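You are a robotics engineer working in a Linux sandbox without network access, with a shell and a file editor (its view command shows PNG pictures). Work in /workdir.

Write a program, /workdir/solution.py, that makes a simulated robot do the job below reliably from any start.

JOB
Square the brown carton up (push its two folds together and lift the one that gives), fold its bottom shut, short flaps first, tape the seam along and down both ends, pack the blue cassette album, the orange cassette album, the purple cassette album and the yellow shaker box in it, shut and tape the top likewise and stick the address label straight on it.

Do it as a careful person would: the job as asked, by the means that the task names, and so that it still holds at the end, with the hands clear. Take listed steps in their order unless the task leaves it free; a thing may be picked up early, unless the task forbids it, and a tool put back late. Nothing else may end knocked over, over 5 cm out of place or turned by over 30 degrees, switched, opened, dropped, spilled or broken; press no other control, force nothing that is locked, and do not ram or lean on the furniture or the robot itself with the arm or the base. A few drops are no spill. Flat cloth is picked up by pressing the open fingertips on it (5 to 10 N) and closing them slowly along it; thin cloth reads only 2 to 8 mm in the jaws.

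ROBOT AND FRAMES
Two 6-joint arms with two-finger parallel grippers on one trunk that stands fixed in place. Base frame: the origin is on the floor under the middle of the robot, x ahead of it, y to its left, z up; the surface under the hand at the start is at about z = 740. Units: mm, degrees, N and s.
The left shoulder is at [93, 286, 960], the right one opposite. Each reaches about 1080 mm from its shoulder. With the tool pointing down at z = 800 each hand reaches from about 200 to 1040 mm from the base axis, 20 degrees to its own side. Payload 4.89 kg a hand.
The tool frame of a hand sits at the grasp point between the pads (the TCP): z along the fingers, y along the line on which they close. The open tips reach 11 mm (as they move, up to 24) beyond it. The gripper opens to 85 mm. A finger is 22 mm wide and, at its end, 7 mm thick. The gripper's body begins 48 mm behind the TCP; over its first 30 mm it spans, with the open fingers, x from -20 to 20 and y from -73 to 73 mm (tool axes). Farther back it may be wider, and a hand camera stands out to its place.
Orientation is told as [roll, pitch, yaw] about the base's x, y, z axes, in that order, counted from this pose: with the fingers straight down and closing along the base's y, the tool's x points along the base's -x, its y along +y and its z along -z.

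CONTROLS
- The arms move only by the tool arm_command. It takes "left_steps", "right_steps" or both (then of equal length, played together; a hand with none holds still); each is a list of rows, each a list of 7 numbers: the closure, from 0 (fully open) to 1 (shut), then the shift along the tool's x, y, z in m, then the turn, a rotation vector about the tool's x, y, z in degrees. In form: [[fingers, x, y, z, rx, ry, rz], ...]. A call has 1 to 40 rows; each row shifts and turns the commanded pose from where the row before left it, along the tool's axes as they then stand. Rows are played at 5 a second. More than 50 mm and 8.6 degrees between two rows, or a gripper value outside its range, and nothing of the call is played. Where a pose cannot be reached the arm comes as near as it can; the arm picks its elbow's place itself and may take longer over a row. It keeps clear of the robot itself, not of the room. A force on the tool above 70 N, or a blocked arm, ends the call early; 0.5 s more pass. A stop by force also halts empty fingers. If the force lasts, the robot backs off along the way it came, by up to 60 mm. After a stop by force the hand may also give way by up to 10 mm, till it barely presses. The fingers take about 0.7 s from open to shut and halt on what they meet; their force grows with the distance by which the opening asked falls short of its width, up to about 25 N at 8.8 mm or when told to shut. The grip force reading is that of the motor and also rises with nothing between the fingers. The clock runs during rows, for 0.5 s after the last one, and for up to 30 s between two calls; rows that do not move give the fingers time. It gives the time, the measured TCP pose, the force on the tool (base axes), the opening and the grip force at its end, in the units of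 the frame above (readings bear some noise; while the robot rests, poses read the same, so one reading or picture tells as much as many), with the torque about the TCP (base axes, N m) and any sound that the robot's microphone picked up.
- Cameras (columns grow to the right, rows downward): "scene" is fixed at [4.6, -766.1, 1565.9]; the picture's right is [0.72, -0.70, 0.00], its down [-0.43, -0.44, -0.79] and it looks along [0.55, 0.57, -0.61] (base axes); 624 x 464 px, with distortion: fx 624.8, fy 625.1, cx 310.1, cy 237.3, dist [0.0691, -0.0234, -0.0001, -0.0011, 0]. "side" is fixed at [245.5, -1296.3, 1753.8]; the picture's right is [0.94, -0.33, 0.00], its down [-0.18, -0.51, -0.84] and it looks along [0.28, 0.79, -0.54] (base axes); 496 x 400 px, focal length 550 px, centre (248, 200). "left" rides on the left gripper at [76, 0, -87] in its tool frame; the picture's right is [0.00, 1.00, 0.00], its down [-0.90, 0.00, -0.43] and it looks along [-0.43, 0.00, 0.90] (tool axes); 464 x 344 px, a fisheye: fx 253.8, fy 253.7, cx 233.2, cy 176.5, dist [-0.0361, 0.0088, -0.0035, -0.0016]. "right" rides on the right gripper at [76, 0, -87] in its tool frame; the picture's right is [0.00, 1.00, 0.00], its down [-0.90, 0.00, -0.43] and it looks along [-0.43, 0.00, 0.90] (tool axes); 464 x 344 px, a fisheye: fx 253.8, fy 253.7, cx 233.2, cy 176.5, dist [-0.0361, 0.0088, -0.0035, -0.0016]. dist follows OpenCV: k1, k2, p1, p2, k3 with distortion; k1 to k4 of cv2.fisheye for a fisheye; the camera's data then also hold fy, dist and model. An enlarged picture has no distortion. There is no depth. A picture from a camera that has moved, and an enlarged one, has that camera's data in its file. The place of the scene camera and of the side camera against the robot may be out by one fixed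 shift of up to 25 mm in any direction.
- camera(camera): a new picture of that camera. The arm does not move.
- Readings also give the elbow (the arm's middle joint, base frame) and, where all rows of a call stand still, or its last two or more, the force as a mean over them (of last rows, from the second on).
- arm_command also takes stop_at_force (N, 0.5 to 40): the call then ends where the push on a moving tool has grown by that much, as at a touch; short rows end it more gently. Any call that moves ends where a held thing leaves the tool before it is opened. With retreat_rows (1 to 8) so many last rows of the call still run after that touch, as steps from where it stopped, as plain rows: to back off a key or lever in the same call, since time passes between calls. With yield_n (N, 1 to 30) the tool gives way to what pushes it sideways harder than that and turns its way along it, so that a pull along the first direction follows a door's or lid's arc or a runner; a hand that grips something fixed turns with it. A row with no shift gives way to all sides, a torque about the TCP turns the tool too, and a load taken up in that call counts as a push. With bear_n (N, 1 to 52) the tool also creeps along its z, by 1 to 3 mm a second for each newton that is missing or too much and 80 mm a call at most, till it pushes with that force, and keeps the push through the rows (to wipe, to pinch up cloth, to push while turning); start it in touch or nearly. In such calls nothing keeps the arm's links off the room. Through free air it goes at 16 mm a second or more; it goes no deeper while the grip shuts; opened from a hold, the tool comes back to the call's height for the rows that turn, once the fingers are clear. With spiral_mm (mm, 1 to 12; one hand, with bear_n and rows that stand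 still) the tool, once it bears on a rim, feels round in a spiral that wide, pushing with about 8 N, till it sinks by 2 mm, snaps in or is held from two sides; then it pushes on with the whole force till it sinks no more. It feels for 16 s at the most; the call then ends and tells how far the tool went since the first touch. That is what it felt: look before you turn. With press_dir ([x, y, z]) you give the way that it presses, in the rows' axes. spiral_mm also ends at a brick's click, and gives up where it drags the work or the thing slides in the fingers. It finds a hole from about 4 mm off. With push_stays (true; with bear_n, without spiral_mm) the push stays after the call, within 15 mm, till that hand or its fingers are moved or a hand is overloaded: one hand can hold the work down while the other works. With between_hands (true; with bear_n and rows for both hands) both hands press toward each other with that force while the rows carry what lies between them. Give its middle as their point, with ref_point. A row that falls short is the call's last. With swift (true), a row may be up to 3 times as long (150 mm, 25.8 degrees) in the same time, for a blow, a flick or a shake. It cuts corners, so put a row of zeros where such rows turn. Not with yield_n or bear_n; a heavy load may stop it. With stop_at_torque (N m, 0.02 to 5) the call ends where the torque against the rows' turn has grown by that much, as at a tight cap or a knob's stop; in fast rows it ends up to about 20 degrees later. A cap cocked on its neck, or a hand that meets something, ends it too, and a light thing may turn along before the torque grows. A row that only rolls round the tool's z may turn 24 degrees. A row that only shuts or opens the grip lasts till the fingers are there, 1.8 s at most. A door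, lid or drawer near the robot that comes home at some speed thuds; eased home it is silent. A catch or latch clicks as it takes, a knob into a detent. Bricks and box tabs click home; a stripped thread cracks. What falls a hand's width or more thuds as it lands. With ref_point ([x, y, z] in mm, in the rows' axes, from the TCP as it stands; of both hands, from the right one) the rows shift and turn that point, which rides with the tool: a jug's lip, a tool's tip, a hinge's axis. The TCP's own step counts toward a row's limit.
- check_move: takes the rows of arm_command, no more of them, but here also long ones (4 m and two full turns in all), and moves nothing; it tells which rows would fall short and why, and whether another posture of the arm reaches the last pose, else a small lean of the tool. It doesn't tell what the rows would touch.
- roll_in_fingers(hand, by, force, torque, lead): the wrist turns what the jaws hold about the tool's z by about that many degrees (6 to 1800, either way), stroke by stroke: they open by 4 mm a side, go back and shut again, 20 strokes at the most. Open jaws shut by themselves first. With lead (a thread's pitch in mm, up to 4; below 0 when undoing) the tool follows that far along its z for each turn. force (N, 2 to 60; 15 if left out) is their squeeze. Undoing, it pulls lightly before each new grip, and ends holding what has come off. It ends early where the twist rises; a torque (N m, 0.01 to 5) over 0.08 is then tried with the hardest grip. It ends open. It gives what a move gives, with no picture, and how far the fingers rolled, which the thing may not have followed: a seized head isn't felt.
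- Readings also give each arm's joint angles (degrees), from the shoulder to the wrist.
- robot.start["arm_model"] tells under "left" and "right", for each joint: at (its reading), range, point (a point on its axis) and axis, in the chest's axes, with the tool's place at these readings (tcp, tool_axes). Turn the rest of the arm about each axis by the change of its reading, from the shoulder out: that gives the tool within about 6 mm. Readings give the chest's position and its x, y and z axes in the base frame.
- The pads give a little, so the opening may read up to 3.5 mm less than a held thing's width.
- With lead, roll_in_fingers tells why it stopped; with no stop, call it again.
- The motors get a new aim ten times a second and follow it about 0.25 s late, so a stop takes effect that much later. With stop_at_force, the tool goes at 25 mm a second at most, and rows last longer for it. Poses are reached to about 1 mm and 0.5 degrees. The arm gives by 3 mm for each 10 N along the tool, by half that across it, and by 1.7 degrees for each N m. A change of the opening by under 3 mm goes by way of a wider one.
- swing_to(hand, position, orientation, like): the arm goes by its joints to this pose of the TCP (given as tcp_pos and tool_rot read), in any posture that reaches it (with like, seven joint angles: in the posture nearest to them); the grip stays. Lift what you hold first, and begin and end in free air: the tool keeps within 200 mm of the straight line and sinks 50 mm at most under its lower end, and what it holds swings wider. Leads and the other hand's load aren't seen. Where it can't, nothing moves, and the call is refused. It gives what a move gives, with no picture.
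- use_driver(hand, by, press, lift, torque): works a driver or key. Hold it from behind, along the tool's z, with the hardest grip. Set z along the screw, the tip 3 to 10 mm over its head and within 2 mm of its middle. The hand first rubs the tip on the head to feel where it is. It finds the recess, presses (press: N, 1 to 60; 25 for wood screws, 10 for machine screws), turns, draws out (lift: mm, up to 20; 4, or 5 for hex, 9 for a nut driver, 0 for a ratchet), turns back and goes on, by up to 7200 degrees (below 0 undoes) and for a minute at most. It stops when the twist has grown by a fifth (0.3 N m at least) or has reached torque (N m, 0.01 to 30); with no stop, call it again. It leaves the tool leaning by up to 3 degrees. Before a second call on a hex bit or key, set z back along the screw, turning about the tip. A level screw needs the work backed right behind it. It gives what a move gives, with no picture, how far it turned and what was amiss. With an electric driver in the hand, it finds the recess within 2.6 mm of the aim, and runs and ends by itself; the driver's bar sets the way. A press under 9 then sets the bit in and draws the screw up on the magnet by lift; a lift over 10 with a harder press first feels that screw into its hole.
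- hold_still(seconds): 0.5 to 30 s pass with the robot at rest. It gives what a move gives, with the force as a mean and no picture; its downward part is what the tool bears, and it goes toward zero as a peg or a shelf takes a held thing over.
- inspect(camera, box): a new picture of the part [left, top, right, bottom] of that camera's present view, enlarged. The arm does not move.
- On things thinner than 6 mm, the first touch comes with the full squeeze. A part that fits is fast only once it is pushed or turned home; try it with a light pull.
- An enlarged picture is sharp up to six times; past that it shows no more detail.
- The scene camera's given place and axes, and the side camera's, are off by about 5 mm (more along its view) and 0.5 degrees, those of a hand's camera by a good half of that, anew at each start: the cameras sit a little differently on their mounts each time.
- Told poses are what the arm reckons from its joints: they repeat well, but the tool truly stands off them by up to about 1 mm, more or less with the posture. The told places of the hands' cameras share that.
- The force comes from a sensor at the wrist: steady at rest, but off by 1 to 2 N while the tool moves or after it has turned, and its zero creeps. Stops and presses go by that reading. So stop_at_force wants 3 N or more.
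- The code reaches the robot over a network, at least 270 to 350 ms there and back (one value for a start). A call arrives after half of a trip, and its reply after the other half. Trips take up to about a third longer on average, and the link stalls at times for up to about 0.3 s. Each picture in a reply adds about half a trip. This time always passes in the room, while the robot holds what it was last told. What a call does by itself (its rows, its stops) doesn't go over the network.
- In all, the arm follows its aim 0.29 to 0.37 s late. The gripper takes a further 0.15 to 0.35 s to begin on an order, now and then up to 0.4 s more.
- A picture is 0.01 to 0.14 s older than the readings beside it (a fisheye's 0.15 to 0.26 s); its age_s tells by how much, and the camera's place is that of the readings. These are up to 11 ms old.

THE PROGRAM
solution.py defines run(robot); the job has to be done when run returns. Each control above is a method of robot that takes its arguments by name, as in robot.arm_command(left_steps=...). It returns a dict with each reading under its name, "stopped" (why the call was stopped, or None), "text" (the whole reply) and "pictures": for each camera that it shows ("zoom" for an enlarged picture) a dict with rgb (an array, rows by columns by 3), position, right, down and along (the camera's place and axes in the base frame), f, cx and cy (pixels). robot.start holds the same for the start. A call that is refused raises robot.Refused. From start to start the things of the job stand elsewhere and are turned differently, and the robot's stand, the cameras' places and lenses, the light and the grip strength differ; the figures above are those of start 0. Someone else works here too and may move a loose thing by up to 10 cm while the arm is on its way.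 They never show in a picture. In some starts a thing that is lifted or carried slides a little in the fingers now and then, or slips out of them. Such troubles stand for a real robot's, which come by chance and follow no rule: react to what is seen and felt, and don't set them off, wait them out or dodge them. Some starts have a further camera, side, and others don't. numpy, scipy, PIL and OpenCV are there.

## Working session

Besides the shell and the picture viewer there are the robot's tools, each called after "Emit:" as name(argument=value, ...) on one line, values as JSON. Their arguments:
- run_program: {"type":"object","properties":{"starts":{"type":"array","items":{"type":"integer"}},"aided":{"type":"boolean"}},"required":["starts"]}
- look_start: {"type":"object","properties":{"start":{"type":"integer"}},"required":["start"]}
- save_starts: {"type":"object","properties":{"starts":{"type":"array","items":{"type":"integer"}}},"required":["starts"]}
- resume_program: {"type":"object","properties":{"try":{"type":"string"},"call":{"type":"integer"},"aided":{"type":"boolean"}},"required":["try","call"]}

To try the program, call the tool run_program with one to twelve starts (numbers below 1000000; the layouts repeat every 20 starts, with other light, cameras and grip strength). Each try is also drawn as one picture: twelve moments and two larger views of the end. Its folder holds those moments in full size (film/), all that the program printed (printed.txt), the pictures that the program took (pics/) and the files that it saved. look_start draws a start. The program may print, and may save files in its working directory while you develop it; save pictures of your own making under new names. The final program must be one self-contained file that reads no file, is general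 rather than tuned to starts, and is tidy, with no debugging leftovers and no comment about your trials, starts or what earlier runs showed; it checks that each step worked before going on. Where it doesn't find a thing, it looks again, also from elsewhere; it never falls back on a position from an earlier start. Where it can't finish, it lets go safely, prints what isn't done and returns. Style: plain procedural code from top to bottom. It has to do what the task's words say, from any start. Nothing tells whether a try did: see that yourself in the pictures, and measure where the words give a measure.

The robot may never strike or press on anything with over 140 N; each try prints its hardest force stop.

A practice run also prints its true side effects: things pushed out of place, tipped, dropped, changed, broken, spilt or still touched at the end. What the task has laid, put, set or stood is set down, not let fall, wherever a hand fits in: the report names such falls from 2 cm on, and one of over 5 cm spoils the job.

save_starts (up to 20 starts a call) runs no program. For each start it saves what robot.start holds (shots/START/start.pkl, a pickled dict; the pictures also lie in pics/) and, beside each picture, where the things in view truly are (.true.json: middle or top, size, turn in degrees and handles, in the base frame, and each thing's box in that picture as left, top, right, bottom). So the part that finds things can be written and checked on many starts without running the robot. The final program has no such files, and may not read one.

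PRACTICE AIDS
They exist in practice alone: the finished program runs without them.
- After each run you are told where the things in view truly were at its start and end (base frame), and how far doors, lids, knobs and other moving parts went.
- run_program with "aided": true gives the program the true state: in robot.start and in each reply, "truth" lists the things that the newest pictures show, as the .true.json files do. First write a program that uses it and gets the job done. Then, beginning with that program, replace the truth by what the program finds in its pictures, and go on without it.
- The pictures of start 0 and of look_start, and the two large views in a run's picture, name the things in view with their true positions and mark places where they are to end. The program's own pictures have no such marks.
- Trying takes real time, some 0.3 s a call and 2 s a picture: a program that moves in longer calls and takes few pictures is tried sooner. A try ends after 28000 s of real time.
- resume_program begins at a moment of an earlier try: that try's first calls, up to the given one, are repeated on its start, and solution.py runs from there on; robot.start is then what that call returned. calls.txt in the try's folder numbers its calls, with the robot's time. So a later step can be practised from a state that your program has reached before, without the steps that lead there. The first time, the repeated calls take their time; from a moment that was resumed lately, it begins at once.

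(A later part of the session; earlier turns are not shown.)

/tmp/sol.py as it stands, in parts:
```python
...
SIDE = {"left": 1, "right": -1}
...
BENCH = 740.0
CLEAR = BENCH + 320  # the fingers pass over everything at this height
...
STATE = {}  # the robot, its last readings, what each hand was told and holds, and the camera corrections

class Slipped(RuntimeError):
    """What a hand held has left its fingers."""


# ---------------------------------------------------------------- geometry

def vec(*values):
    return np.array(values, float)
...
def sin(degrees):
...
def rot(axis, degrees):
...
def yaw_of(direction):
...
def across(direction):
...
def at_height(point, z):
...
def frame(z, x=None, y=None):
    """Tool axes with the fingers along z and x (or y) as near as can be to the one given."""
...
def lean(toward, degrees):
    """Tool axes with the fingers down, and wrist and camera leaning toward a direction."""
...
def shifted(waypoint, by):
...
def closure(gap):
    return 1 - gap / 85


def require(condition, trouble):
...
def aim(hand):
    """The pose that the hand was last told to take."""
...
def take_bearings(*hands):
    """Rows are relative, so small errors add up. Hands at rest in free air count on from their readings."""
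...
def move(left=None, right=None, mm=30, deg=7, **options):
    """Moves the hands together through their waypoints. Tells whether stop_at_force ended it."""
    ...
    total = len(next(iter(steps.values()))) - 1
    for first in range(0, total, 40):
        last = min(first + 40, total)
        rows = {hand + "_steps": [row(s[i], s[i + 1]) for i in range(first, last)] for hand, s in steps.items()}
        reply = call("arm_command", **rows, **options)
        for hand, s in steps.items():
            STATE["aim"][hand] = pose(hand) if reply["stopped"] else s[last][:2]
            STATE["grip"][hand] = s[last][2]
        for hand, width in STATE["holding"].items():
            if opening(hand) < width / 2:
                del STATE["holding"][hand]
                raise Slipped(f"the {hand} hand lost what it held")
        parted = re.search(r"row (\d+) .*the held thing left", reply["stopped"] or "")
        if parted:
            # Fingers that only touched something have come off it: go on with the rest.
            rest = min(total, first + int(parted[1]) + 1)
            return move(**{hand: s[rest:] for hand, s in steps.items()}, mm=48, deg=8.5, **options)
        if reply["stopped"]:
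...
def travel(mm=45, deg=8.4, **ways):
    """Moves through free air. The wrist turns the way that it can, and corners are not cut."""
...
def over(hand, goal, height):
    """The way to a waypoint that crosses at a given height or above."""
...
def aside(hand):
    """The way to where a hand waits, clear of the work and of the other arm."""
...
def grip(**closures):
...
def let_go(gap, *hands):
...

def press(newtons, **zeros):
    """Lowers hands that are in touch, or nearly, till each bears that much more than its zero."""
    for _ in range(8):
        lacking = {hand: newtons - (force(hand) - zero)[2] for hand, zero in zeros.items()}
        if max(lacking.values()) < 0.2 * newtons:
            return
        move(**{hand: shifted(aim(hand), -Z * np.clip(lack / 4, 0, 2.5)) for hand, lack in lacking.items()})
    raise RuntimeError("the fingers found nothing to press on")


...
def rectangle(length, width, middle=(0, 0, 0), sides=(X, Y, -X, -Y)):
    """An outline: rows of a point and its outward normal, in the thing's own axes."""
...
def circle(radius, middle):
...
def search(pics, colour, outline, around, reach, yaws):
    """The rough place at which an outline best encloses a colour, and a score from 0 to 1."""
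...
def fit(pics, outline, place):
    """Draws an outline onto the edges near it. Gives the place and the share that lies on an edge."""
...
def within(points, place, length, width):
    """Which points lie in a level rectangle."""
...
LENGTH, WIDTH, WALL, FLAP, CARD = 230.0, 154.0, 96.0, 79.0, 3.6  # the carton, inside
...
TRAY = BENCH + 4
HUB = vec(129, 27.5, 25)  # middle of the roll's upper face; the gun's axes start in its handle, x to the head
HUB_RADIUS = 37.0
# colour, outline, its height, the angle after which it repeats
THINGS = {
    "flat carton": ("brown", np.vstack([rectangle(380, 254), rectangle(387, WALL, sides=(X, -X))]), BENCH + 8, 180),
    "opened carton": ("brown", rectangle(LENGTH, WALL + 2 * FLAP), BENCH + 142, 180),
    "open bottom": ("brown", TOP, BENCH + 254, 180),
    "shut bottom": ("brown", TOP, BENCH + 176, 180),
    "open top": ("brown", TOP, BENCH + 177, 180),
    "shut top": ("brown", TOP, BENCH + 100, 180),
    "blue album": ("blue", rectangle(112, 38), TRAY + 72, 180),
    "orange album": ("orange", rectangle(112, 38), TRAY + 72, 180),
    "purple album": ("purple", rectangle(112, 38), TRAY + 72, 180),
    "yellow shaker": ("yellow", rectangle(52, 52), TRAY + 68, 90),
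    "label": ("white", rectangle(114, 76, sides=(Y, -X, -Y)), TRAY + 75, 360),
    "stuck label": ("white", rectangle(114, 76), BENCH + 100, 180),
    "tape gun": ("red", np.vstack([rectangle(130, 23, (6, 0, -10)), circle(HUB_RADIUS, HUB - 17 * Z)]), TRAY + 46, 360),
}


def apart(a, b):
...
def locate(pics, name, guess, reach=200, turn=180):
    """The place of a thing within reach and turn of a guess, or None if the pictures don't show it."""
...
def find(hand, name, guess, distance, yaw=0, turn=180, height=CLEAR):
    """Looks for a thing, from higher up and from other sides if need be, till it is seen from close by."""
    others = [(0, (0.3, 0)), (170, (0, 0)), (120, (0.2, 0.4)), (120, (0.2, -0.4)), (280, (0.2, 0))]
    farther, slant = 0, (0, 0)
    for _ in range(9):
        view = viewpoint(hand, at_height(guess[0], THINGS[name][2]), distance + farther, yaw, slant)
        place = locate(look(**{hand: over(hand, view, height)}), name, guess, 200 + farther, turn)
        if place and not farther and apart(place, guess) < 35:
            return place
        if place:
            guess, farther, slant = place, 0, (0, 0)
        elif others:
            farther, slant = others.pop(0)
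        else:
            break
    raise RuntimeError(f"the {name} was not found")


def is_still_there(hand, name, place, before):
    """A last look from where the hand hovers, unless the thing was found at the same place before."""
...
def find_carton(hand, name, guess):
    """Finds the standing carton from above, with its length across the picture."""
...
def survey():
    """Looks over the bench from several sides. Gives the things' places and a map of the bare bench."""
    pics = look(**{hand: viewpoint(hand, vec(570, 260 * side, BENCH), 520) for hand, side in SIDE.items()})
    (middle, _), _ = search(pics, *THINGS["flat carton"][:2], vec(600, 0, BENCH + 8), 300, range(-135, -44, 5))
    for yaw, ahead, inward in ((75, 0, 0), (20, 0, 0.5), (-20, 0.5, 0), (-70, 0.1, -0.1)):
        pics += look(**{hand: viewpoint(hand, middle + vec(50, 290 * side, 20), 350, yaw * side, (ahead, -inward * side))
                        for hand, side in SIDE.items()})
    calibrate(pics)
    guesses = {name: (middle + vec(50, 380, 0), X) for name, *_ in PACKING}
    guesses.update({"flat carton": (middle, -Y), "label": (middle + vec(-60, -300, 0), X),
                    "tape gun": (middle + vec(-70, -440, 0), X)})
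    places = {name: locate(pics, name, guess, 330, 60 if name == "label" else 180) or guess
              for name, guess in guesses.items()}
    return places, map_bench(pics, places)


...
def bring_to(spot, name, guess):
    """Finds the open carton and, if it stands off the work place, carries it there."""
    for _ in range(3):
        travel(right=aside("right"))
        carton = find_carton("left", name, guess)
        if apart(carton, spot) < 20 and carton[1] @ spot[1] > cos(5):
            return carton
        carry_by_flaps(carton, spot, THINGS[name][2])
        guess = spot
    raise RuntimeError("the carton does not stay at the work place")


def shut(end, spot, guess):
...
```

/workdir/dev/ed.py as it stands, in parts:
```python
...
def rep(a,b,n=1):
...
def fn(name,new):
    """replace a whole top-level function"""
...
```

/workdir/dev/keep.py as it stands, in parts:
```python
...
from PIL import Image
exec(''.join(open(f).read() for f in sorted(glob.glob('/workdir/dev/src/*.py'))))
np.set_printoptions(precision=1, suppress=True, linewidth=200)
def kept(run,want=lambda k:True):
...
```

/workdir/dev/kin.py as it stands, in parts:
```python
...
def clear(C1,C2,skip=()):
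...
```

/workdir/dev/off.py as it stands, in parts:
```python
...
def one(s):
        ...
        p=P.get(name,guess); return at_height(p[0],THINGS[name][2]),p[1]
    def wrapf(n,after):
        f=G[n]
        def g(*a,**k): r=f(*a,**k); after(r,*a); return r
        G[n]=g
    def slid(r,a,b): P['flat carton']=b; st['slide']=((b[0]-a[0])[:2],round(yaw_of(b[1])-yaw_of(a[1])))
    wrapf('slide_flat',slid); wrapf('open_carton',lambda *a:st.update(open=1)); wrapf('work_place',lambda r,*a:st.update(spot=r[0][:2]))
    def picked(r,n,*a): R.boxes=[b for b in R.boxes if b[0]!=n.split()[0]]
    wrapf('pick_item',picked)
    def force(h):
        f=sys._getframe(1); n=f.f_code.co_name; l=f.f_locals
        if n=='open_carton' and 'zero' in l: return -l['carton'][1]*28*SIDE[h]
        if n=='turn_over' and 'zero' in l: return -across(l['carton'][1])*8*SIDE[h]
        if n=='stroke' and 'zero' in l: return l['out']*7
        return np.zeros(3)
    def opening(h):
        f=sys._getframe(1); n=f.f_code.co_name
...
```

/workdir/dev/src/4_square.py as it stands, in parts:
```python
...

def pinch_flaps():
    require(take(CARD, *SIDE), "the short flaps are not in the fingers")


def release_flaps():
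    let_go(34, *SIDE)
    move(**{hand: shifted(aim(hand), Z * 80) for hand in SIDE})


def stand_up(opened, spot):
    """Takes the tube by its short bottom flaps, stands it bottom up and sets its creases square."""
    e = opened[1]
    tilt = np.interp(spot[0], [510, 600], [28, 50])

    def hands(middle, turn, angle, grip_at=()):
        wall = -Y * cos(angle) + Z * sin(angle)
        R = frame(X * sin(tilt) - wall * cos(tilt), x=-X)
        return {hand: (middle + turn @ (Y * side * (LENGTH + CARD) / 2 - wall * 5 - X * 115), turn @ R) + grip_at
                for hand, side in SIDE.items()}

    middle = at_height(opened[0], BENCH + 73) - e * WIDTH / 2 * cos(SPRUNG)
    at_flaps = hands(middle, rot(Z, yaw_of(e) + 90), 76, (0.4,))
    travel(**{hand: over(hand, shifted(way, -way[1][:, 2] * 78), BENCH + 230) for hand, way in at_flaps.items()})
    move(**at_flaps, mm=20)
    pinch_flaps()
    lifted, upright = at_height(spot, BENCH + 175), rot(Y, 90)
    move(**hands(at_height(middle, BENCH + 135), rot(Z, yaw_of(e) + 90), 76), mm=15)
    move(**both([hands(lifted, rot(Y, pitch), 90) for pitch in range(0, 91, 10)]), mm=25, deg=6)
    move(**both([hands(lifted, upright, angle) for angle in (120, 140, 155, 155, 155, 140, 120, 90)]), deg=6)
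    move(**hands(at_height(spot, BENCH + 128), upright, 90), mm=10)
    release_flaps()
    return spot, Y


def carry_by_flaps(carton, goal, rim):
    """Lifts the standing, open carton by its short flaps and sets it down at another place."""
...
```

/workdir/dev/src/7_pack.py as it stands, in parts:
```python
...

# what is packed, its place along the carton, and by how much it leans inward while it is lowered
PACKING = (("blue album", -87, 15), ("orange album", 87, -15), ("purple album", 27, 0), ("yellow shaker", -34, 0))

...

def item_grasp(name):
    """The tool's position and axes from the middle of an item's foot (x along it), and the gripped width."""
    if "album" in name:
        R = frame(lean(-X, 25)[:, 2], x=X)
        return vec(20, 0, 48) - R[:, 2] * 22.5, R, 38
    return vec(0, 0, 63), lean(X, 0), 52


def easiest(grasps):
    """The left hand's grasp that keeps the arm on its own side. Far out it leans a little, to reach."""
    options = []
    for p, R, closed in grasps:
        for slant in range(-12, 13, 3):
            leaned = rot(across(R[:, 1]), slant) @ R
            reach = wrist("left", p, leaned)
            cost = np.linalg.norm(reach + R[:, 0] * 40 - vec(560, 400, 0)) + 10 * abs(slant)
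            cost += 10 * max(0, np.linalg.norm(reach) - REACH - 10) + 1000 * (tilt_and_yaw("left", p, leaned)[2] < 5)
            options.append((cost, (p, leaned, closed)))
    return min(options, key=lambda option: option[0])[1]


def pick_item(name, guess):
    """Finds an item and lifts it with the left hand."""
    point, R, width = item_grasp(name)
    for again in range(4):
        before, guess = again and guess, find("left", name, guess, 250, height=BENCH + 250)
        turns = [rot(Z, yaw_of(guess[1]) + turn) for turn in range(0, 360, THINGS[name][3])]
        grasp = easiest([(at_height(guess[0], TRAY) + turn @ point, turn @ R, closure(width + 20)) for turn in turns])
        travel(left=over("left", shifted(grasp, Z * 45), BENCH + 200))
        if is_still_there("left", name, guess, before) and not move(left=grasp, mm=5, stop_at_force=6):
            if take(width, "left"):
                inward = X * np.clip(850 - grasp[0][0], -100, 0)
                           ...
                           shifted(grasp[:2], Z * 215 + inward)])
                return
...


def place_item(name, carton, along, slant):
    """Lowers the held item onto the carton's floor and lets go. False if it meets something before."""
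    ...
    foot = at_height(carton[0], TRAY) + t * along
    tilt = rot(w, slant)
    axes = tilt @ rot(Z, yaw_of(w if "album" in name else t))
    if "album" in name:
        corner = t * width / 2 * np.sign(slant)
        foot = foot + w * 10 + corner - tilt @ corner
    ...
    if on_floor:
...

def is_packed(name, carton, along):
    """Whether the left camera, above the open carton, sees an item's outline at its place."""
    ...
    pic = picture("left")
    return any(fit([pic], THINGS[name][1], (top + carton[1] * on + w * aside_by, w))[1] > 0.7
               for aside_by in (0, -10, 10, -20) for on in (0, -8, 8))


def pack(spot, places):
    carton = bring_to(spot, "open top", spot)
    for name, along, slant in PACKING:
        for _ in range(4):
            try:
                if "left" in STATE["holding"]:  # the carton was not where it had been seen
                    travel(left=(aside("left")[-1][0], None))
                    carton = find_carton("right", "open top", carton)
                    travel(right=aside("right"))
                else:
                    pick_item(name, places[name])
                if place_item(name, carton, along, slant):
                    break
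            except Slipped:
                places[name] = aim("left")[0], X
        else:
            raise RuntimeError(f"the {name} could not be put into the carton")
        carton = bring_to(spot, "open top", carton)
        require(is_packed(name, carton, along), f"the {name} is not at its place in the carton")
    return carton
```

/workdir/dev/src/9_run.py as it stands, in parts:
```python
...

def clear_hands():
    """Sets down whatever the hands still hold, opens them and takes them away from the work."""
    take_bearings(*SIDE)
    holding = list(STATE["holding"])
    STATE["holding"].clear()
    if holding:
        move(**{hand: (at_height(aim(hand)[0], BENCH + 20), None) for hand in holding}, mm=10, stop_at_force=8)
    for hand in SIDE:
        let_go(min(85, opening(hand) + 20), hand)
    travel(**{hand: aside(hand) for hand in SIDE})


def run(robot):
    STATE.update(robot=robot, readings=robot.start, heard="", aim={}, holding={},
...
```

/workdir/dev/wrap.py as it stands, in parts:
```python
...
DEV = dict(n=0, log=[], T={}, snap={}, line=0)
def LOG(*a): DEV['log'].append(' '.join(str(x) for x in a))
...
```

```bash
cd /workdir; cat > dev/slides.sh <<'E'
#!/bin/bash
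# release heights of the items and the gun's grasps (height in fingers / tilt)
for r in "$@"; do echo "${r#runs/} z:$(grep -E 'let_go.*place_item' $r/log.txt | sed 's/.*l\[ *[-0-9]* *[-0-9]* *\([0-9]*\)\].*/\1/' | tr '\n' ' ') gun:$(grep ' GRASP' $r/log.txt | sed 's/.*\[ *[-0-9.]* *[-0-9.]* *\([-0-9.]*\) *\] tau \([0-9.]*\).*/\1 \2/' | awk '{printf "%.0f/%.0f ",$1,$2}')"; done
E
chmod +x dev/slides.sh; dev/slides.sh runs/052* runs/051* runs/046*
```

```text
052_start40 z:819 820 816 811  gun:0/38 -3/40 -1/39 -2/39 -1/42 1/40 -2/41 -1/40 -2/41 -0/42 
052_start42 z:818 819 816 811  gun:1/39 1/39 -0/40 -1/40 -1/42 2/42 0/42 1/42 -1/42 -1/43 
052_start43 z:818 818 816 811  gun:2/31 0/32 -1/33 3/31 4/31 0/31 -1/32 -2/32 1/30 2/31 
052_start44 z:819 818 816 810  gun:1/42 1/42 0/42 0/42 -0/42 1/44 2/44 1/45 1/45 1/44 
052_start47 z:819 819 823 811  gun:2/40 -0/41 0/40 0/40 1/42 -0/45 0/45 0/45 0/45 3/48 
052_start50 z:819 818 816 811  gun:-3/44 -2/44 -3/44 -4/44 -2/43 -3/43 -4/43 -4/43 -4/43 -3/42 
052_start51 z:818 819 816 811  gun:3/35 2/36 2/36 1/36 2/37 3/30 2/31 2/31 2/31 2/32 
052_start52 z:819 819 816  gun:0/31 -0/32 -1/32 0/31 4/30 
052_start55 z:818 819 817 811  gun:2/31 -1/33 -2/33 2/30 5/31 1/31 -1/33 -1/33 2/30 4/31 
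052_start57 z:822 822 821 810  gun:-2/36 -4/38 -4/38 -2/36 -2/42 0/31 -2/32 -3/33 -1/31 -0/37 
051_start13 z:818 818 815 810  gun:0/35 -2/36 -3/36 -2/35 -1/42 -1/36 -2/37 -2/37 -3/38 -2/41 
051_start19 z:818 819 815 811  gun:-1/42 -2/41 -2/41 -2/41 -1/40 -2/42 -1/41 -1/41 -2/41 -1/40 
051_start3 z:820 818 817 811  gun:0/32 -2/33 -2/33 1/32 -2/42 2/31 -0/32 -1/32 1/31 2/33 
051_start32 z:818 819 816  gun:1/34 -3/37 -2/36 -1/36 0/42 
051_start38 z:818 819 816 811  gun:2/31 1/32 0/32 2/30 4/30 3/33 0/34 -0/35 1/34 4/33 
051_start6 z:818 818 816 811  gun:-1/43 -2/43 -2/43 -2/43 -0/42 -0/41 -3/42 -2/42 -3/42 -1/42 
051_start8 z:818 818 816 811  gun:1/26 -2/27 -3/28 2/25 0/34 3/23 0/25 -1/26 3/23 3/26 
051_start9 z:818 818 816 811  gun:0/40 -1/41 -1/41 -1/40 -1/42 -0/42 -0/43 -0/43 -1/42 -0/42 
046_start1 z:819 818 816 811  gun:2/34 -0/36 0/36 1/35 3/35 2/31 1/32 0/32 2/31 3/31 
046_start10 z:818 818 817 811  gun:-2/44 -3/44 -3/44 -3/44 -3/43 -2/44 -3/44 -3/44 -3/44 -3/44 
046_start12 z:818  gun:2/37 1/38 1/39 -1/40 -0/42 
046_start14 z:819 818 815 811  gun:0/33 -2/34 -1/34 1/33 -1/39 2/32 -0/34 0/34 1/33 3/34 
046_start15 z:818  gun:-2/36 -4/37 -3/37 -2/36 -2/40 
046_start16 z:824 818 816 816  gun:-1/42 -1/42 -2/42 -3/42 -2/41 -0/43 -0/43 -0/43 -2/43 -1/43 
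046_start17 z:819 819 815 812  gun:1/40 -1/41 -1/42 -1/41 -0/43 2/33 0/34 -0/35 -0/34 1/45 
046_start18 z:820 818 815  gun:-1/33 -2/34 -2/34 0/32 1/34 
046_start5 z:818 818 816 811  gun:-2/44 -2/45 -2/45 -2/44 -1/44 -0/38 -3/39 -3/39 -2/39 -1/42 
046_start6 z:819 818 816  gun:15/42 15/41 15/41 15/42 15/48 1/44 0/45 1/44 0/44 1/43 
046_start8 z: gun:3/30 1/31 -0/32 3/30 3/34 
```

```bash
cd /workdir; cat > dev/shifts.py <<'E'
"""things whose found place changed between the survey and the pick"""
import re,sys,numpy as np
for r in sys.argv[1:]:
    P={}
    for l in open(r+'/log.txt'):
        m=re.match(r'\s+LOC (.*?) (ok|NONE) \[(.*?)\] (\S+)',l)
        if m and m[2]=='ok' and re.search('album|shaker|gun|^label',m[1]): P.setdefault(m[1],[]).append([*map(float,m[3].split()),float(m[4])])
    print(r[5:],*['%s%s'%(n.split()[-1 if 'gun' in n else 0],np.int32(np.round(np.array(p[1:])-p[0])).tolist()) for n,p in P.items() if np.ptp(np.array(p)[:,:2],axis=0).max()>6])
E
python3 dev/shifts.py runs/052*; grep -B3 "IS_STILL_THERE False" runs/052_start50/log.txt | cut -c1-150 | head -4;  grep -h "LOC purple" runs/052_start5[25]/log.txt
```

```text
052_start40
052_start42
052_start43
052_start44
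052_start47
052_start50
052_start51
052_start52
052_start55
052_start57 orange[[0, 0, 0], [5, -11, 3]]
   LOC tape gun ok [ 563.4 -323.2] 0.2 s0.69 q0.92  
88 234s grasp_gun:892<tape:1025 r[ 613 -323  826] F[  4.3 -12.   12.7] o55.2
89 pic right is_still_there:526<grasp_gun:893
   IS_STILL_THERE False
   LOC purple album ok [748. 314.] -84.7 s0.52 q0.96  
   LOC purple album NONE [743.2 371.2] -84.9 s0.25 q0.51  
   LOC purple album ok [747.9 314.6] -84.6 s0.46 q1.00  
   LOC purple album ok [728.9 361.3] 89.3 s0.48 q0.97  
   LOC purple album NONE [729.2 419.7] 89.6 s0.23 q0.49  
   LOC purple album ok [728.7 361.1] 89.4 s0.36 q1.00  
```

```bash
cd /workdir; cp -r dev/src dev/src_052; python3 - <<'E'
import sys; sys.path.insert(0,'dev')
from ed import *
rep('''class Slipped(RuntimeError):
    """What a hand held has left its fingers."""
''','''class Slipped(RuntimeError):
    """What a hand should hold is not in its fingers."""


class Missing(RuntimeError):
    """A thing is not seen from any side."""
''')
rep('''        for hand, width in STATE["holding"].items():
            if opening(hand) < width / 2:''','''        for hand, least in STATE["holding"].items():
            if opening(hand) < least:''')
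fn('take','''
def take(width, *hands, gap=0):
    """Shuts the hands, down to a gap if the grip is to be gentle. Tells whether each then holds that width."""
    grip(**dict.fromkeys(hands, closure(gap)))
    held = all(abs(opening(hand) - width) < min(3.5, (width - gap) / 2) for hand in hands)
    if held:
        STATE["holding"].update(dict.fromkeys(hands, (width + gap) / 2))
    return held
''')
rep('''def press(newtons, **zeros):''','''def clear_hands():
    """Sets down whatever the hands still hold, opens them and takes them away from the work."""
    take_bearings(*SIDE)
    holding = list(STATE["holding"])
    STATE["holding"].clear()
    if holding:
        move(**{hand: (at_height(aim(hand)[0], BENCH + 20), None) for hand in holding}, mm=10, stop_at_force=8)
    for hand in SIDE:
        let_go(opening(hand) + 30, hand)
    travel(**{hand: aside(hand) for hand in SIDE})


def press(newtons, **zeros):''')
s=open('dev/src/9_run.py').read(); a=s.index('def clear_hands'); b=s.index('def run('); open('dev/src/9_run.py','w').write(s[:a]+s[b:])
rep("    return 1 - gap / 85\n","    return max(0, 1 - gap / 85)\n")
rep('''raise RuntimeError(f"the {name} was not found")''','''raise Missing(f"the {name} was not found")''')
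rep('''    "blue album": ("blue", rectangle(112, 38), TRAY + 72, 180),
    "orange album": ("orange", rectangle(112, 38), TRAY + 72, 180),
    "purple album": ("purple", rectangle(112, 38), TRAY + 72, 180),
    "yellow shaker": ("yellow", rectangle(52, 52), TRAY + 68, 90),
''','')
rep('''circle(HUB_RADIUS, HUB - 17 * Z)]), TRAY + 46, 360),
}''','''circle(HUB_RADIUS, HUB - 17 * Z)]), TRAY + 46, 360),
    **{name: (name.split()[0], rectangle(length, width), TRAY + height, 90 if length == width else 180)
       for name, (length, width, height) in ITEMS.items()},
}''')
rep('''# colour, outline, its height''','''ALBUM, FALLEN = (112, 38, 72), " on its side"
ITEMS = {"blue album": ALBUM, "orange album": ALBUM, "purple album": ALBUM, "yellow shaker": (52, 52, 68)}
ITEMS.update({name + FALLEN: (length, height, width) for name, (length, width, height) in ITEMS.items()})
# colour, outline, its height''')
rep('''# what is packed, its place along the carton, and by how much it leans inward while it is lowered
PACKING = (("blue album", -87, 15), ("orange album", 87, -15), ("purple album", 27, 0), ("yellow shaker", -34, 0))''',
'''PACKING = {"blue album": -87, "orange album": 87, "purple album": 27, "yellow shaker": -34}  # places along the carton''')
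rep("for name, *_ in PACKING}","for name in PACKING}")
fn('pinch_flaps','''
def pinch_flaps():
    if not take(CARD, *SIDE):
        raise Slipped("the short flaps are not in the fingers")
''')
rep('''def stand_up(opened, spot):''','''def raise_tube(opened, spot):''')
rep('''    release_flaps()
    return spot, Y
''','''    release_flaps()


def stand_up(opened, spot):
    """Stands the tube up, anew if it falls back on its side. Gives about where it then stands."""
    for _ in range(3):
        try:
            raise_tube(opened, spot)
            return spot, Y
        except Slipped:
            clear_hands()
        try:
            opened = find("left", "opened carton", opened, 290, turn=60)
        except Missing:
            return find_carton("left", "open bottom", (spot, Y))
    raise RuntimeError("the carton could not be stood up")
''')
rep('''    for _ in range(3):
        travel(right=aside("right"))
        carton = find_carton("left", name, guess)''','''    for _ in range(4):
        travel(right=aside("right"))
        carton = find_carton("left", name, guess)''')
rep('''        carry_by_flaps(carton, spot, THINGS[name][2])
''','''        try:
            carry_by_flaps(carton, spot, THINGS[name][2])
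        except Slipped:
            clear_hands()
''')
fn('item_grasp','''
def item_grasp(name):
    """The tool's position and axes from the middle of an item's foot, with x along it."""
    top = Z * ITEMS[name][2]
    if "album" in name:
        R = frame(lean(-X, 25)[:, 2], x=X)
        return top + vec(20, 0, -24) - R[:, 2] * 22.5, R
    return top - Z * 5, lean(X, 0)


def inward_lean(carton, point):
    """The turn by which a hand in the open carton leans away from the flap at the nearer end."""
    along = (point - carton[0]) @ carton[1] * within(point, carton, LENGTH, WIDTH)
    return rot(across(carton[1]), np.interp(along, [-87, -40, 40, 87], [15, 0, 0, -15]))
''')
fn('pick_item','''
def find_item(name, guess):
    """Finds an item, upright or else fallen. Gives its name as it lies, and its place."""
    for lying in (name, name + FALLEN):
        try:
            return lying, find("left", lying, guess, 320 - ITEMS[lying][2], height=BENCH + 250)
        except Missing:
            continue
    raise Missing(f"the {name} was not found")


def roll_upright(name):
    """The right hand takes a flat album by its end, rolls it upright and gives it back to the left."""
    middle, axes = vec(600, 60, CLEAR), rot(Z, -90)

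    def from_above(lying):
        point, R = item_grasp(lying)
        return middle + axes @ point - Z * ITEMS[lying][2] / 2, axes @ R

    def by_the_end(roll, back=0):
        return middle + rot(Y, roll) @ vec(0, -57 - back, -8), rot(Y, roll) @ frame(Y, x=Z)

    travel(left=over("left", from_above(name + FALLEN), CLEAR), right=by_the_end(90, 120), mm=35)
    move(right=by_the_end(90) + (closure(65),), mm=10)
    require(take(ALBUM[1], "right"), f"the {name} could not be handed over")
    let_go(85, "left")
    move(left=shifted(aim("left"), Z * 80))
    move(right=by_the_end(0))
    move(left=from_above(name) + (closure(65),), mm=10)
    require(take(ALBUM[1], "left"), f"the {name} could not be handed back")
    let_go(65, "right")
    travel(right=[by_the_end(0, 120), aside("right")[-1]])


def pick_item(name, guess, carton):
    """Finds an item and lifts it with the left hand. Gives its name as it is then held."""
    for again in range(4):
        before, (lying, guess) = again and guess, find_item(name, guess)
        (point, R), width = item_grasp(lying), ITEMS[lying][1]
        turns = [rot(Z, yaw_of(guess[1]) + turn) for turn in range(0, 360, THINGS[lying][3])]
        p, R = easiest([(at_height(guess[0], TRAY) + turn @ point, inward_lean(carton, guess[0]) @ turn @ R) for turn in turns])
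        above = at_height(p, BENCH + 210), R, closure(width + 20)
        travel(left=over("left", above, BENCH + 210))
        if (not move(left=(p + Z * 45, R), mm=5, stop_at_force=6) and is_still_there("left", lying, guess, before)
                and not move(left=(p, R), mm=5, stop_at_force=6)):
            if take(width, "left", gap=0 if "album" in name else width - 6):  # the full grip would crush the shaker's box
                inward = X * np.clip(850 - p[0], -100, 0)
                move(left=[(p - R[:, 2] * 20, R), (p + Z * 90 + inward / 8, R), (at_height(p + inward, BENCH + 285), R)])
                if "album" in name and lying != name:
                    roll_upright(name)
                    return name
                return lying
            let_go(width + 20, "left")
        move(left=above)
    raise RuntimeError(f"the {name} could not be gripped")
''')
rep("    for p, R, closed in grasps:","    for p, R in grasps:"); rep("(cost, (p, leaned, closed))","(cost, (p, leaned))")
rep("def place_item(name, carton, along, slant):","def place_item(name, carton, along):")
rep('''    point, R, width = item_grasp(name)
    t, w''','''    (point, R), width = item_grasp(name), ITEMS[name][1]
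    t, w''')
rep("    tilt = rot(w, slant)\n","    tilt = inward_lean(carton, foot)\n")
rep("corner = t * width / 2 * np.sign(slant)","corner = -t * width / 2 * np.sign(along)")
fn('pack','''
def pack(spot, places):
    """Puts the items in side by side. One that slips or ends up off its place is fetched again."""
    carton = bring_to(spot, "open top", spot)
    for name, along in PACKING.items():
        for _ in range(5):
            try:
                if "left" in STATE["holding"]:  # the carton was not where it had been seen
                    travel(left=(aside("left")[-1][0], None))
                    carton = find_carton("right", "open top", carton)
                    travel(right=aside("right"))
                else:
                    lying = pick_item(name, places[name], carton)
                if not place_item(lying, carton, along):
                    continue
            except Slipped:
                lying = name
            places[name] = aim("left")[0], X
            carton = bring_to(spot, "open top", carton)
            if is_packed(lying, carton, along):
                break
        else:
            raise RuntimeError(f"the {name} could not be put into the carton")
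    return carton
''')
E
./build.sh dev; grep -n "== after\|IS_PACKED" runs/052_start52/log.txt | tr '\n' ';' | cut -c1-900; grep -E "pick_item:11(18|20)|bring_to:819" runs/052_start52/log.txt | cut -c1-90 | head -12; grep -n "PACKING\|item_grasp\|easiest\|place_item" dev/off.py
```

```text
1:== after call 0 line 1264 ['survey:538'];25:== after call 20 line 1265 ['square_up:677'];71:== after call 60 line 1267 ['stand_up:723'];81:== after call 69 line 1269 ['shut:830'];110:== after call 97 line 1271 ['tape:1025'];176:== after call 155 line 1273 ['turn_over:1073'];184:== after call 162 line 1274 ['pack:1159'];209:   IS_PACKED True;230:   IS_PACKED True;253:   IS_PACKED True;291:== after call 258 line 1306 ['clear_hands:1292'];
70 162s bring_to:819<shut:830 r[ 522 -401 1089] F[ 0.4 -2.6 -2.4] o84.8
81 191s bring_to:819<shut:830 r[ 521 -400 1089] F[ 1.6 -2.5 -1.1] o85.1
163 415s bring_to:819<pack:1159 r[ 520 -401 1090] F[-2.1  3.3  1.7] o85.1
173 438s take:243<pick_item:1118 l[601 296 813] F[ 0.3 -0.3  2.7] o37.3
174 441s pick_item:1120<pack:1168 l[ 600  295 1028] F[ 0.  -0.2 -1.9] o37.3
181 464s bring_to:819<pack:1175 r[ 520 -400 1090] F[-2.   3.6  1.6] o85.1
192 487s take:243<pick_item:1118 l[675 300 813] F[ 0.1 -0.1 -0.5] o37.3
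193 490s pick_item:1120<pack:1168 l[ 675  300 1028] F[ 0.2  0.  -2.2] o37.3
200 514s bring_to:819<pack:1175 r[ 520 -400 1090] F[-1.4  3.   2.5] o85.1
214 543s take:243<pick_item:1118 l[749 304 812] F[0.7 0.8 0.2] o37.3
215 546s pick_item:1120<pack:1168 l[ 748  304 1028] F[-0.2  0.1 -1.8] o37.3
221 569s bring_to:819<pack:1175 r[ 520 -400 1090] F[-2.1  3.4  2. ] o85.1
```

```bash
cd /workdir; cat > dev/packed.py <<'E'
import sys; sys.path.insert(0,'/workdir/dev')
from keep import *
from multiprocessing import Pool
def job(run):
    out=[]
    for k in kept(run,lambda k:k[1]=='packed'):
        if len(k[3])!=3: continue
        done,carton,_=k[3]; pic=k[2][0]; N=list(PACKING)
        for name,along in PACKING.items():
            if N.index(name) not in (N.index(done),N.index(done)+1): continue
            w=across(carton[1]); top=at_height(carton[0],THINGS[name][2]+2)+carton[1]*along+w*10*('album' in name)
            out.append((name,name==done,max(fit([pic],THINGS[name][1],(top+w*sh+carton[1]*on,w))[1] for sh in (0,-10,10,-20) for on in (0,-8,8))))
    for k in list(kept(run,lambda k:k[3] and k[3][0]=='open top'))[:1]:
        pic=k[2][0]; carton=locate(k[2],*k[3]); name='blue album'; w=across(carton[1]); top=at_height(carton[0],THINGS[name][2]+2)+carton[1]*-87+w*10
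        out.append((name,False,max(fit([pic],THINGS[name][1],(top+w*sh+carton[1]*on,w))[1] for sh in (0,-10,10,-20) for on in (0,-8,8))))
    return out
R=sum(Pool(4).map(job,sys.argv[1:]),[])
for n in PACKING:
    for b in (True,False): v=sorted(r[2] for r in R if r[:2]==(n,b)); print(n,b,len(v),np.round(100*np.array(v[:4] if b else v[-4:])))
E
OMP_NUM_THREADS=1 python3 dev/packed.py runs/05[12]*
```

```text
blue album True 18 [100. 100. 100. 100.]
blue album False 18 [56. 56. 56. 59.]
orange album True 18 [100. 100. 100. 100.]
orange album False 18 [59. 60. 60. 61.]
purple album True 18 [100. 100. 100. 100.]
purple album False 18 [52. 52. 56. 57.]
yellow shaker True 16 [ 88. 100. 100. 100.]
yellow shaker False 18 [62. 63. 65. 65.]
```

```bash
cd /workdir; python3 - <<'E'
import sys; sys.path.insert(0,'dev')
from ed import *
rep("aside_by, w))[1] > 0.7\n","aside_by, w))[1] > 0.77\n")
E
cat > dev/stage1.txt <<'E'
def topple(name, at, yaw):
    pick_item(name, places[name], spot)
    point, R = item_grasp(name); L, W, H = ITEMS[name]
    if 'album' in name:
        A = rot(Z, yaw) @ rot(X, 48); p = at + Z * (W / 2 * sin(48) + 4) + A @ point
    else:
        A = rot(Z, yaw) @ rot(Y, -52); p = at + Z * (L / 2 * sin(52) + 4) + A @ point
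    travel(left=over('left', (p + Z * 30, A @ R), BENCH + 285)); move(left=(p, A @ R), mm=5, stop_at_force=5)
    let_go(85, 'left'); move(left=(p - (A @ R)[:, 2] * 80, None)); travel(left=aside('left'))
travel(right=aside('right'))
topple('yellow shaker', vec(520, 292, TRAY), 90)
topple('purple album', vec(600, 520, BENCH), 60)
LOG('STAGED', DEV['n'])
_move = move; todo = {'blue album': 'descent', 'orange album': 'lift'}
def drop():
    held = STATE['holding'].pop('left'); g = STATE['grip']['left']
    _move(left=(None, None, closure(opening('left') + 5))); STATE['holding']['left'] = held; _move(left=(None, None, g))
def move2(*a, **k):
    f = sys._getframe(1); nm = f.f_locals.get('name')
    if f.f_code.co_name == 'place_item' and todo.get(nm) == 'descent':
        del todo[nm]; _move(left=shifted(k['left'], f.f_locals['up'] * 90), mm=10); drop()
    if f.f_code.co_name == 'pick_item' and todo.get(nm) == 'lift' and 'left' in STATE['holding']:
        del todo[nm]; _move(left=k['left'][:2]); drop()
    return _move(*a, **k)
globals().update(_move=_move, todo=todo, drop=drop, move=move2)
pack(spot, places)
E
./build.sh resume 052_start52 162 < dev/stage1.txt
```

```text
(no output)
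```

Emit:
resume_program(try="052_start52", call=162, aided=true)

```text
start 52: the program ran to its end; ended at 828 s after 168 calls; force stops 0; side effects: floor lamp was pushed out of place; picture: runs/053_start52/film.png
truly, at the start (base frame, mm): blue cassette album middle [600.0, 306.0, 780.0], turned -89.0 degrees; brown carton inside top [573.0, 25.0, 821.0], turned -99.0 degrees; orange cassette album middle [674.0, 310.0, 780.0], turned -87.0 degrees; purple cassette album middle [748.0, 314.0, 780.0], turned -85.0 degrees; yellow shaker box middle [523.0, 292.0, 778.0], turned -83.0 degrees; address label middle [507.0, -328.0, 819.0], turned -92.0 degrees; brown carton back wall middle [589.0, -134.0, 751.0], turned to 178.0 degrees (shut 90.0, open 0.0); brown carton back top flap middle [676.0, -148.0, 751.0], turned to 0.0 degrees (shut 90.0, open 0.0); brown carton right wall middle [583.0, -172.0, 744.0], turned to 2.0 degrees (shut 90.0, open 0.0); brown carton right top flap middle [666.0, -185.0, 744.0], turned to -0.0 degrees (shut 90.0, open 0.0); label feeder middle [533.0, -328.0, 781.0], turned -92.0 degrees; brown carton back bottom flap middle [503.0, -120.0, 751.0], turned to 0.0 degrees (shut 90.0, open 0.0); brown carton right bottom flap middle [501.0, -158.0, 744.0], turned to -0.0 degrees (shut 90.0, open 0.0); order tray middle [640.0, 308.0, 746.0], turned -87.0 degrees; carton leaflet middle [904.0, -93.0, 873.0], turned -86.0 degrees; brown carton front top flap middle [701.0, 4.0, 742.0], turned to 0.0 degrees (shut 90.0, open 0.0)
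truly, at the end (base frame, mm): brown carton middle [572.0, -69.0, 790.0], turned 149.0 degrees; blue cassette album middle [676.0, -52.0, 784.0], turned -121.0 degrees; brown carton inside top [613.0, -1.0, 748.0], turned 149.0 degrees; orange cassette album middle [533.0, 37.0, 784.0], turned -120.0 degrees; purple cassette album middle [639.0, 493.0, 759.0], turned 51.0 degrees; yellow shaker box middle [520.0, 245.0, 775.0], turned -87.0 degrees; address label middle [507.0, -328.0, 819.0], turned -92.0 degrees; label feeder middle [533.0, -328.0, 781.0], turned -92.0 degrees; red tape gun middle [581.0, -468.0, 773.0], turned -2.0 degrees; packing tray middle [590.0, -402.0, 744.0], turned -92.0 degrees; green patch plug middle [838.0, 561.0, 751.0], turned -90.0 degrees; green patch plug middle [838.0, 601.0, 751.0], turned -90.0 degrees; red patch plug middle [838.0, 519.0, 751.0], turned -90.0 degrees; red patch plug middle [838.0, 479.0, 751.0], turned -90.0 degrees; brown carton front top flap middle [572.0, -69.0, 877.0], turned to 0.2 degrees (shut 90.0, open 0.0); order tray middle [640.0, 309.0, 746.0], turned -87.0 degrees
truly, parts that move: brown carton back wall turns from 90 (shut) to 0 (open) degrees: 178 at the start, 58.9 to 178 on the way, 92.2 at the end; brown carton back top flap turns from 90 (shut) to 0 (open) degrees: 0 at the start, -1.8 to 2.2 on the way, -1.5 at the end; brown carton right wall turns from 90 (shut) to 0 (open) degrees: 2 at the start, 2 to 121.1 on the way, 87.8 at the end; brown carton right top flap turns from 90 (shut) to 0 (open) degrees: -0 at the start, -0.3 to 2.6 on the way, -0.1 at the end; brown carton back bottom flap turns from 90 (shut) to 0 (open) degrees: 0 at the start, -1.5 to 90.3 on the way, 89.7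 at the end; brown carton right bottom flap turns from 90 (shut) to 0 (open) degrees: -0 at the start, -1.2 to 90.5 on the way, 89.7 at the end; brown carton front top flap turns from 90 (shut) to 0 (open) degrees: 0 at the start, -0.6 to 2 on the way, 0.2 at the end; brown carton left wall turns from 90 (shut) to 0 (open) degrees: 2 at the start, 2 to 121.1 on the way, 87.8 at the end
FAIL after call 330 RuntimeError('stopped in row 11 (left hand): the arm was blocked (forearm on something outside); the commanded pose is now the measured one') ['<module>:26', 'pack:1247', 'pick_item:1186', 'find_item:1154', 'find:527', 'look:315', 'travel:220', 'move2:24', 'move:182', 'require:97']
calls 330 clock 828.0
```

```bash
cd /workdir; grep -E "LOC|IS_|STAGED|stopped|heard|take:|roll_up" runs/053_start52/log.txt | sed 's/; the comm.*//; s/the force on the tool changed by as much//' | cut -c1-135; tail -12 runs/053_start52/log.txt | grep find | cut -c1-100
```

```text
   LOC yellow shaker ok [523.1 291.7] 7.3 s0.84 q1.00 err [ 0.1 -0.3] 0.3 
   IS_STILL_THERE True
171 437s take:247<pick_item:1194 l[523 291 807] F[-0.4  0.1 -0.3] o50.8
   LOC purple album NONE [743.1 373. ] -85.2 s0.26 q0.53 err [-4.9 59. ] -0.2 
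   LOC purple album ok [748.  314.2] -84.5 s0.49 q1.00 err [-0.   0.2] 0.5 
   IS_STILL_THERE True
188 484s take:247<pick_item:1194 l[749 304 813] F[0.1 0.2 0.4] o37.3
STAGED 195
   LOC open top ok [632.7 -24.4] 150.0 s0.82 q0.72 err [ 0.7 -0.9] -0.0 bt1 bw92 ft0 lt0 lw88 rt2 rw88
   LOC open top ok [633.2 -25.1] 149.8 s0.84 q0.75 err [ 1.2 -1.6] -0.2 bt1 bw92 ft0 lt0 lw88 rt2 rw88
205 534s move2:24<take:247 l[533  34 908] F[-1.8  2.3  7. ] o3.6 r[734 -84 909] F[-2.5  3.7  3.4] o3.6
   LOC open top ok [606.4   3. ] 150.4 s0.83 q0.82 err [ 0.4 -0.5] 0.4 bt1 bw92 ft0 lt0 lw88 rt-0 rw88
   LOC blue album ok [600.4 306.4] -88.8 s0.25 q1.00 err [0.4 0.4] 0.2 
   IS_STILL_THERE True
221 575s move2:24<take:247 l[601 295 814] F[0.2 0.2 0.5] o37.3
   LOC open top ok [606.7  -0.3] 149.5 s0.86 q0.87 err [-0.8 -1.3] 0.5 bt1 bw92 ft0 lt0 lw88 rt-0 rw88
   IS_PACKED False
   LOC blue album ok [643.4 -41.1] 55.4 s0.17 q1.00 err [ 0.4 -0.1] 0.4 
   IS_STILL_THERE True
239 620s move2:24<take:247 l[639 -49 812] F[-0.4  0.2  0.1] o37.3
244 637s move2:24<place_item:1219 l[657 -52 815] F[-0.5 -0.1  0.3] o37.3 stopped in row 8 (left hand):  as was asked
   LOC open top ok [611.8  -1.2] 149.3 s0.87 q0.92 err [ 0.8 -0.7] 0.3 bt-0 bw92 ft0 lt-1 lw88 rt-0 rw88
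   IS_PACKED True
   LOC orange album ok [674.3 310.3] -86.8 s0.43 q1.00 err [0.3 0.3] 0.2 
   IS_STILL_THERE True
259 672s move2:24<take:247 l[674 301 813] F[0.3 0.  0.2] o37.3
   LOC open top ok [611.6  -1.4] 149.3 s0.87 q0.93 err [ 0.6 -0.9] 0.3 bt-0 bw92 ft0 lt-1 lw88 rt-0 rw88
   IS_PACKED False
   LOC orange album ok [678.4 303.3] -86.4 s0.41 q1.00 err [ 0.4 -0.7] 0.6 
   IS_STILL_THERE True
275 710s move2:24<take:247 l[679 293 812] F[0.5 0.4 0.2] o37.3
280 729s move2:24<place_item:1219 l[544  19 819] F[-0.4 -0.2 -1.7] o37.3 stopped in row 7 (left hand):  as was asked
   LOC open top ok [611.9  -0.3] 149.2 s0.86 q0.92 err [ 0.9 -0.8] 0.2 bt-2 bw92 ft0 lt-1 lw88 rt-0 rw88
   IS_PACKED True
   LOC purple album NONE [662.5 470. ] -131.7 s0.19 q0.59 err [ 23.5 -23. ] -2.7 
   LOC purple album NONE [649.  453.7] -128.2 s0.16 q0.56 err [ 10.  -39.3] 0.8 
   LOC purple album NONE [650.  475.2] -128.9 s0.18 q0.65 err [ 11.  -17.8] 0.1 
   LOC purple album ok [641.9 452. ] -128.4 s0.14 q0.78 err [  2.9 -41. ] 0.6 
   LOC purple album NONE [651.  487.4] -132.8 s0.25 q0.53 err [12.  -5.6] -3.8 
   LOC purple album NONE [634.  541.1] -38.2 s0.13 q0.49 err [-5.  48.1] 0.8 
   LOC purple album ok [635.2 484.7] -128.8 s0.20 q0.78 err [-3.8 -8.3] 0.2 
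   LOC purple album NONE [641.1 480.7] -133.7 s0.22 q0.47 err [  2.1 -12.3] -4.7 
   LOC purple album on its side ok [654.4 478.2] -128.5 s0.30 q0.82 err [ 15.4 -14.8] 0.5 
   LOC purple album on its side NONE [655.2 480.4] -128.2 s0.24 q0.45 err [ 16.2 -12.6] 0.8 
   LOC purple album on its side NONE [634.2 519.9] 141.4 s0.17 q0.52 err [-4.8 26.9] 0.4 
   LOC purple album on its side NONE [654.9 480. ] -128.3 s0.24 q0.48 err [ 15.9 -13. ] 0.7 
   LOC purple album on its side ok [638.8 489.5] -128.2 s0.21 q0.99 err [-0.2 -3.5] 0.8 
   LOC purple album on its side NONE [655.  480.3] -128.4 s0.23 q0.43 err [ 16.  -12.7] 0.6 
330 828s move2:24<find:527 l[ 649  572 1048] F[ 0.4 -0.7 -1.1] o85.1 stopped in row 11 (left hand): the arm was blocked (forearm on som
320 pic left find:527<find_item:1154
321 811s move2:24<find:527 l[ 708  478 1131] F[ 0.2 -1.2 -2. ] o85.1
323 pic left find:527<find_item:1154
324 817s move2:24<find:527 l[ 652  369 1066] F[ 0.2 -0.2 -3.2] o85.1
326 pic left find:527<find_item:1154
327 823s move2:24<find:527 l[692 490 961] F[-0.1 -0.2 -2.3] o85.1
329 pic left find:527<find_item:1154
330 828s move2:24<find:527 l[ 649  572 1048] F[ 0.4 -0.7 -1.1] o85.1 stopped in row 11 (left hand): 
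```

View /workdir/runs/053_start52/film.png

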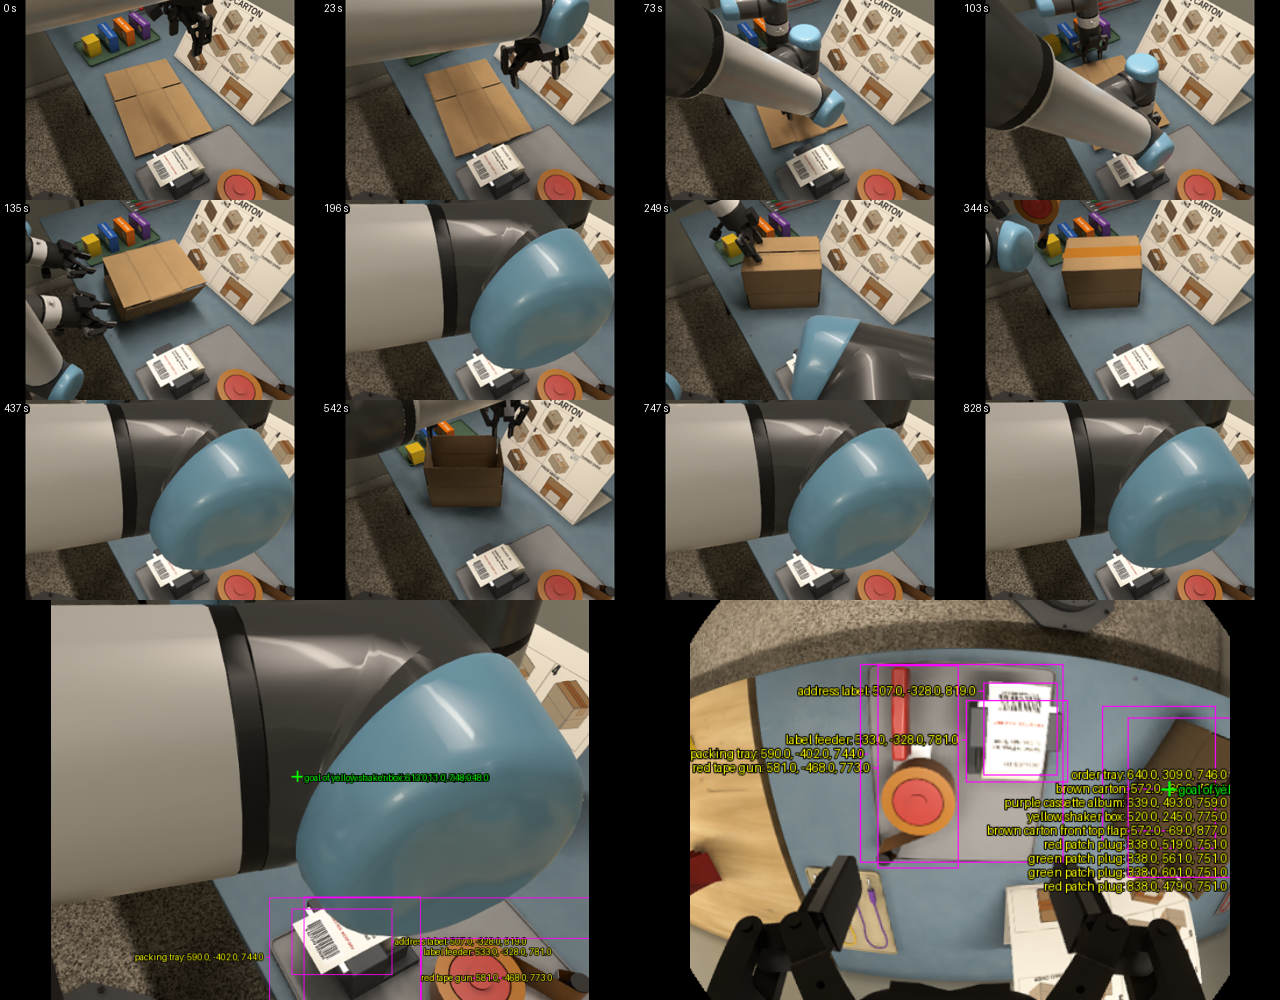

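```bash
cd /workdir; F=$(ls runs/053_start52/pics/*left.png | tail -6); python3 mont.py /tmp/m.png 4 1.0 $(echo $F | cut -d' ' -f1,2,5,6) shots/12/pics/000_left.png runs/051_start32/pics/000_left.png runs/052_start52/pics/000_left.png $(ls runs/052_start52/pics/000_side.png runs/051_start32/pics/000_side.png shots/12/pics/000_side.png 2>/dev/null | head -1); grep -l lamp shots/*/pics/*.true.json | head
```

```text
(no output)
```

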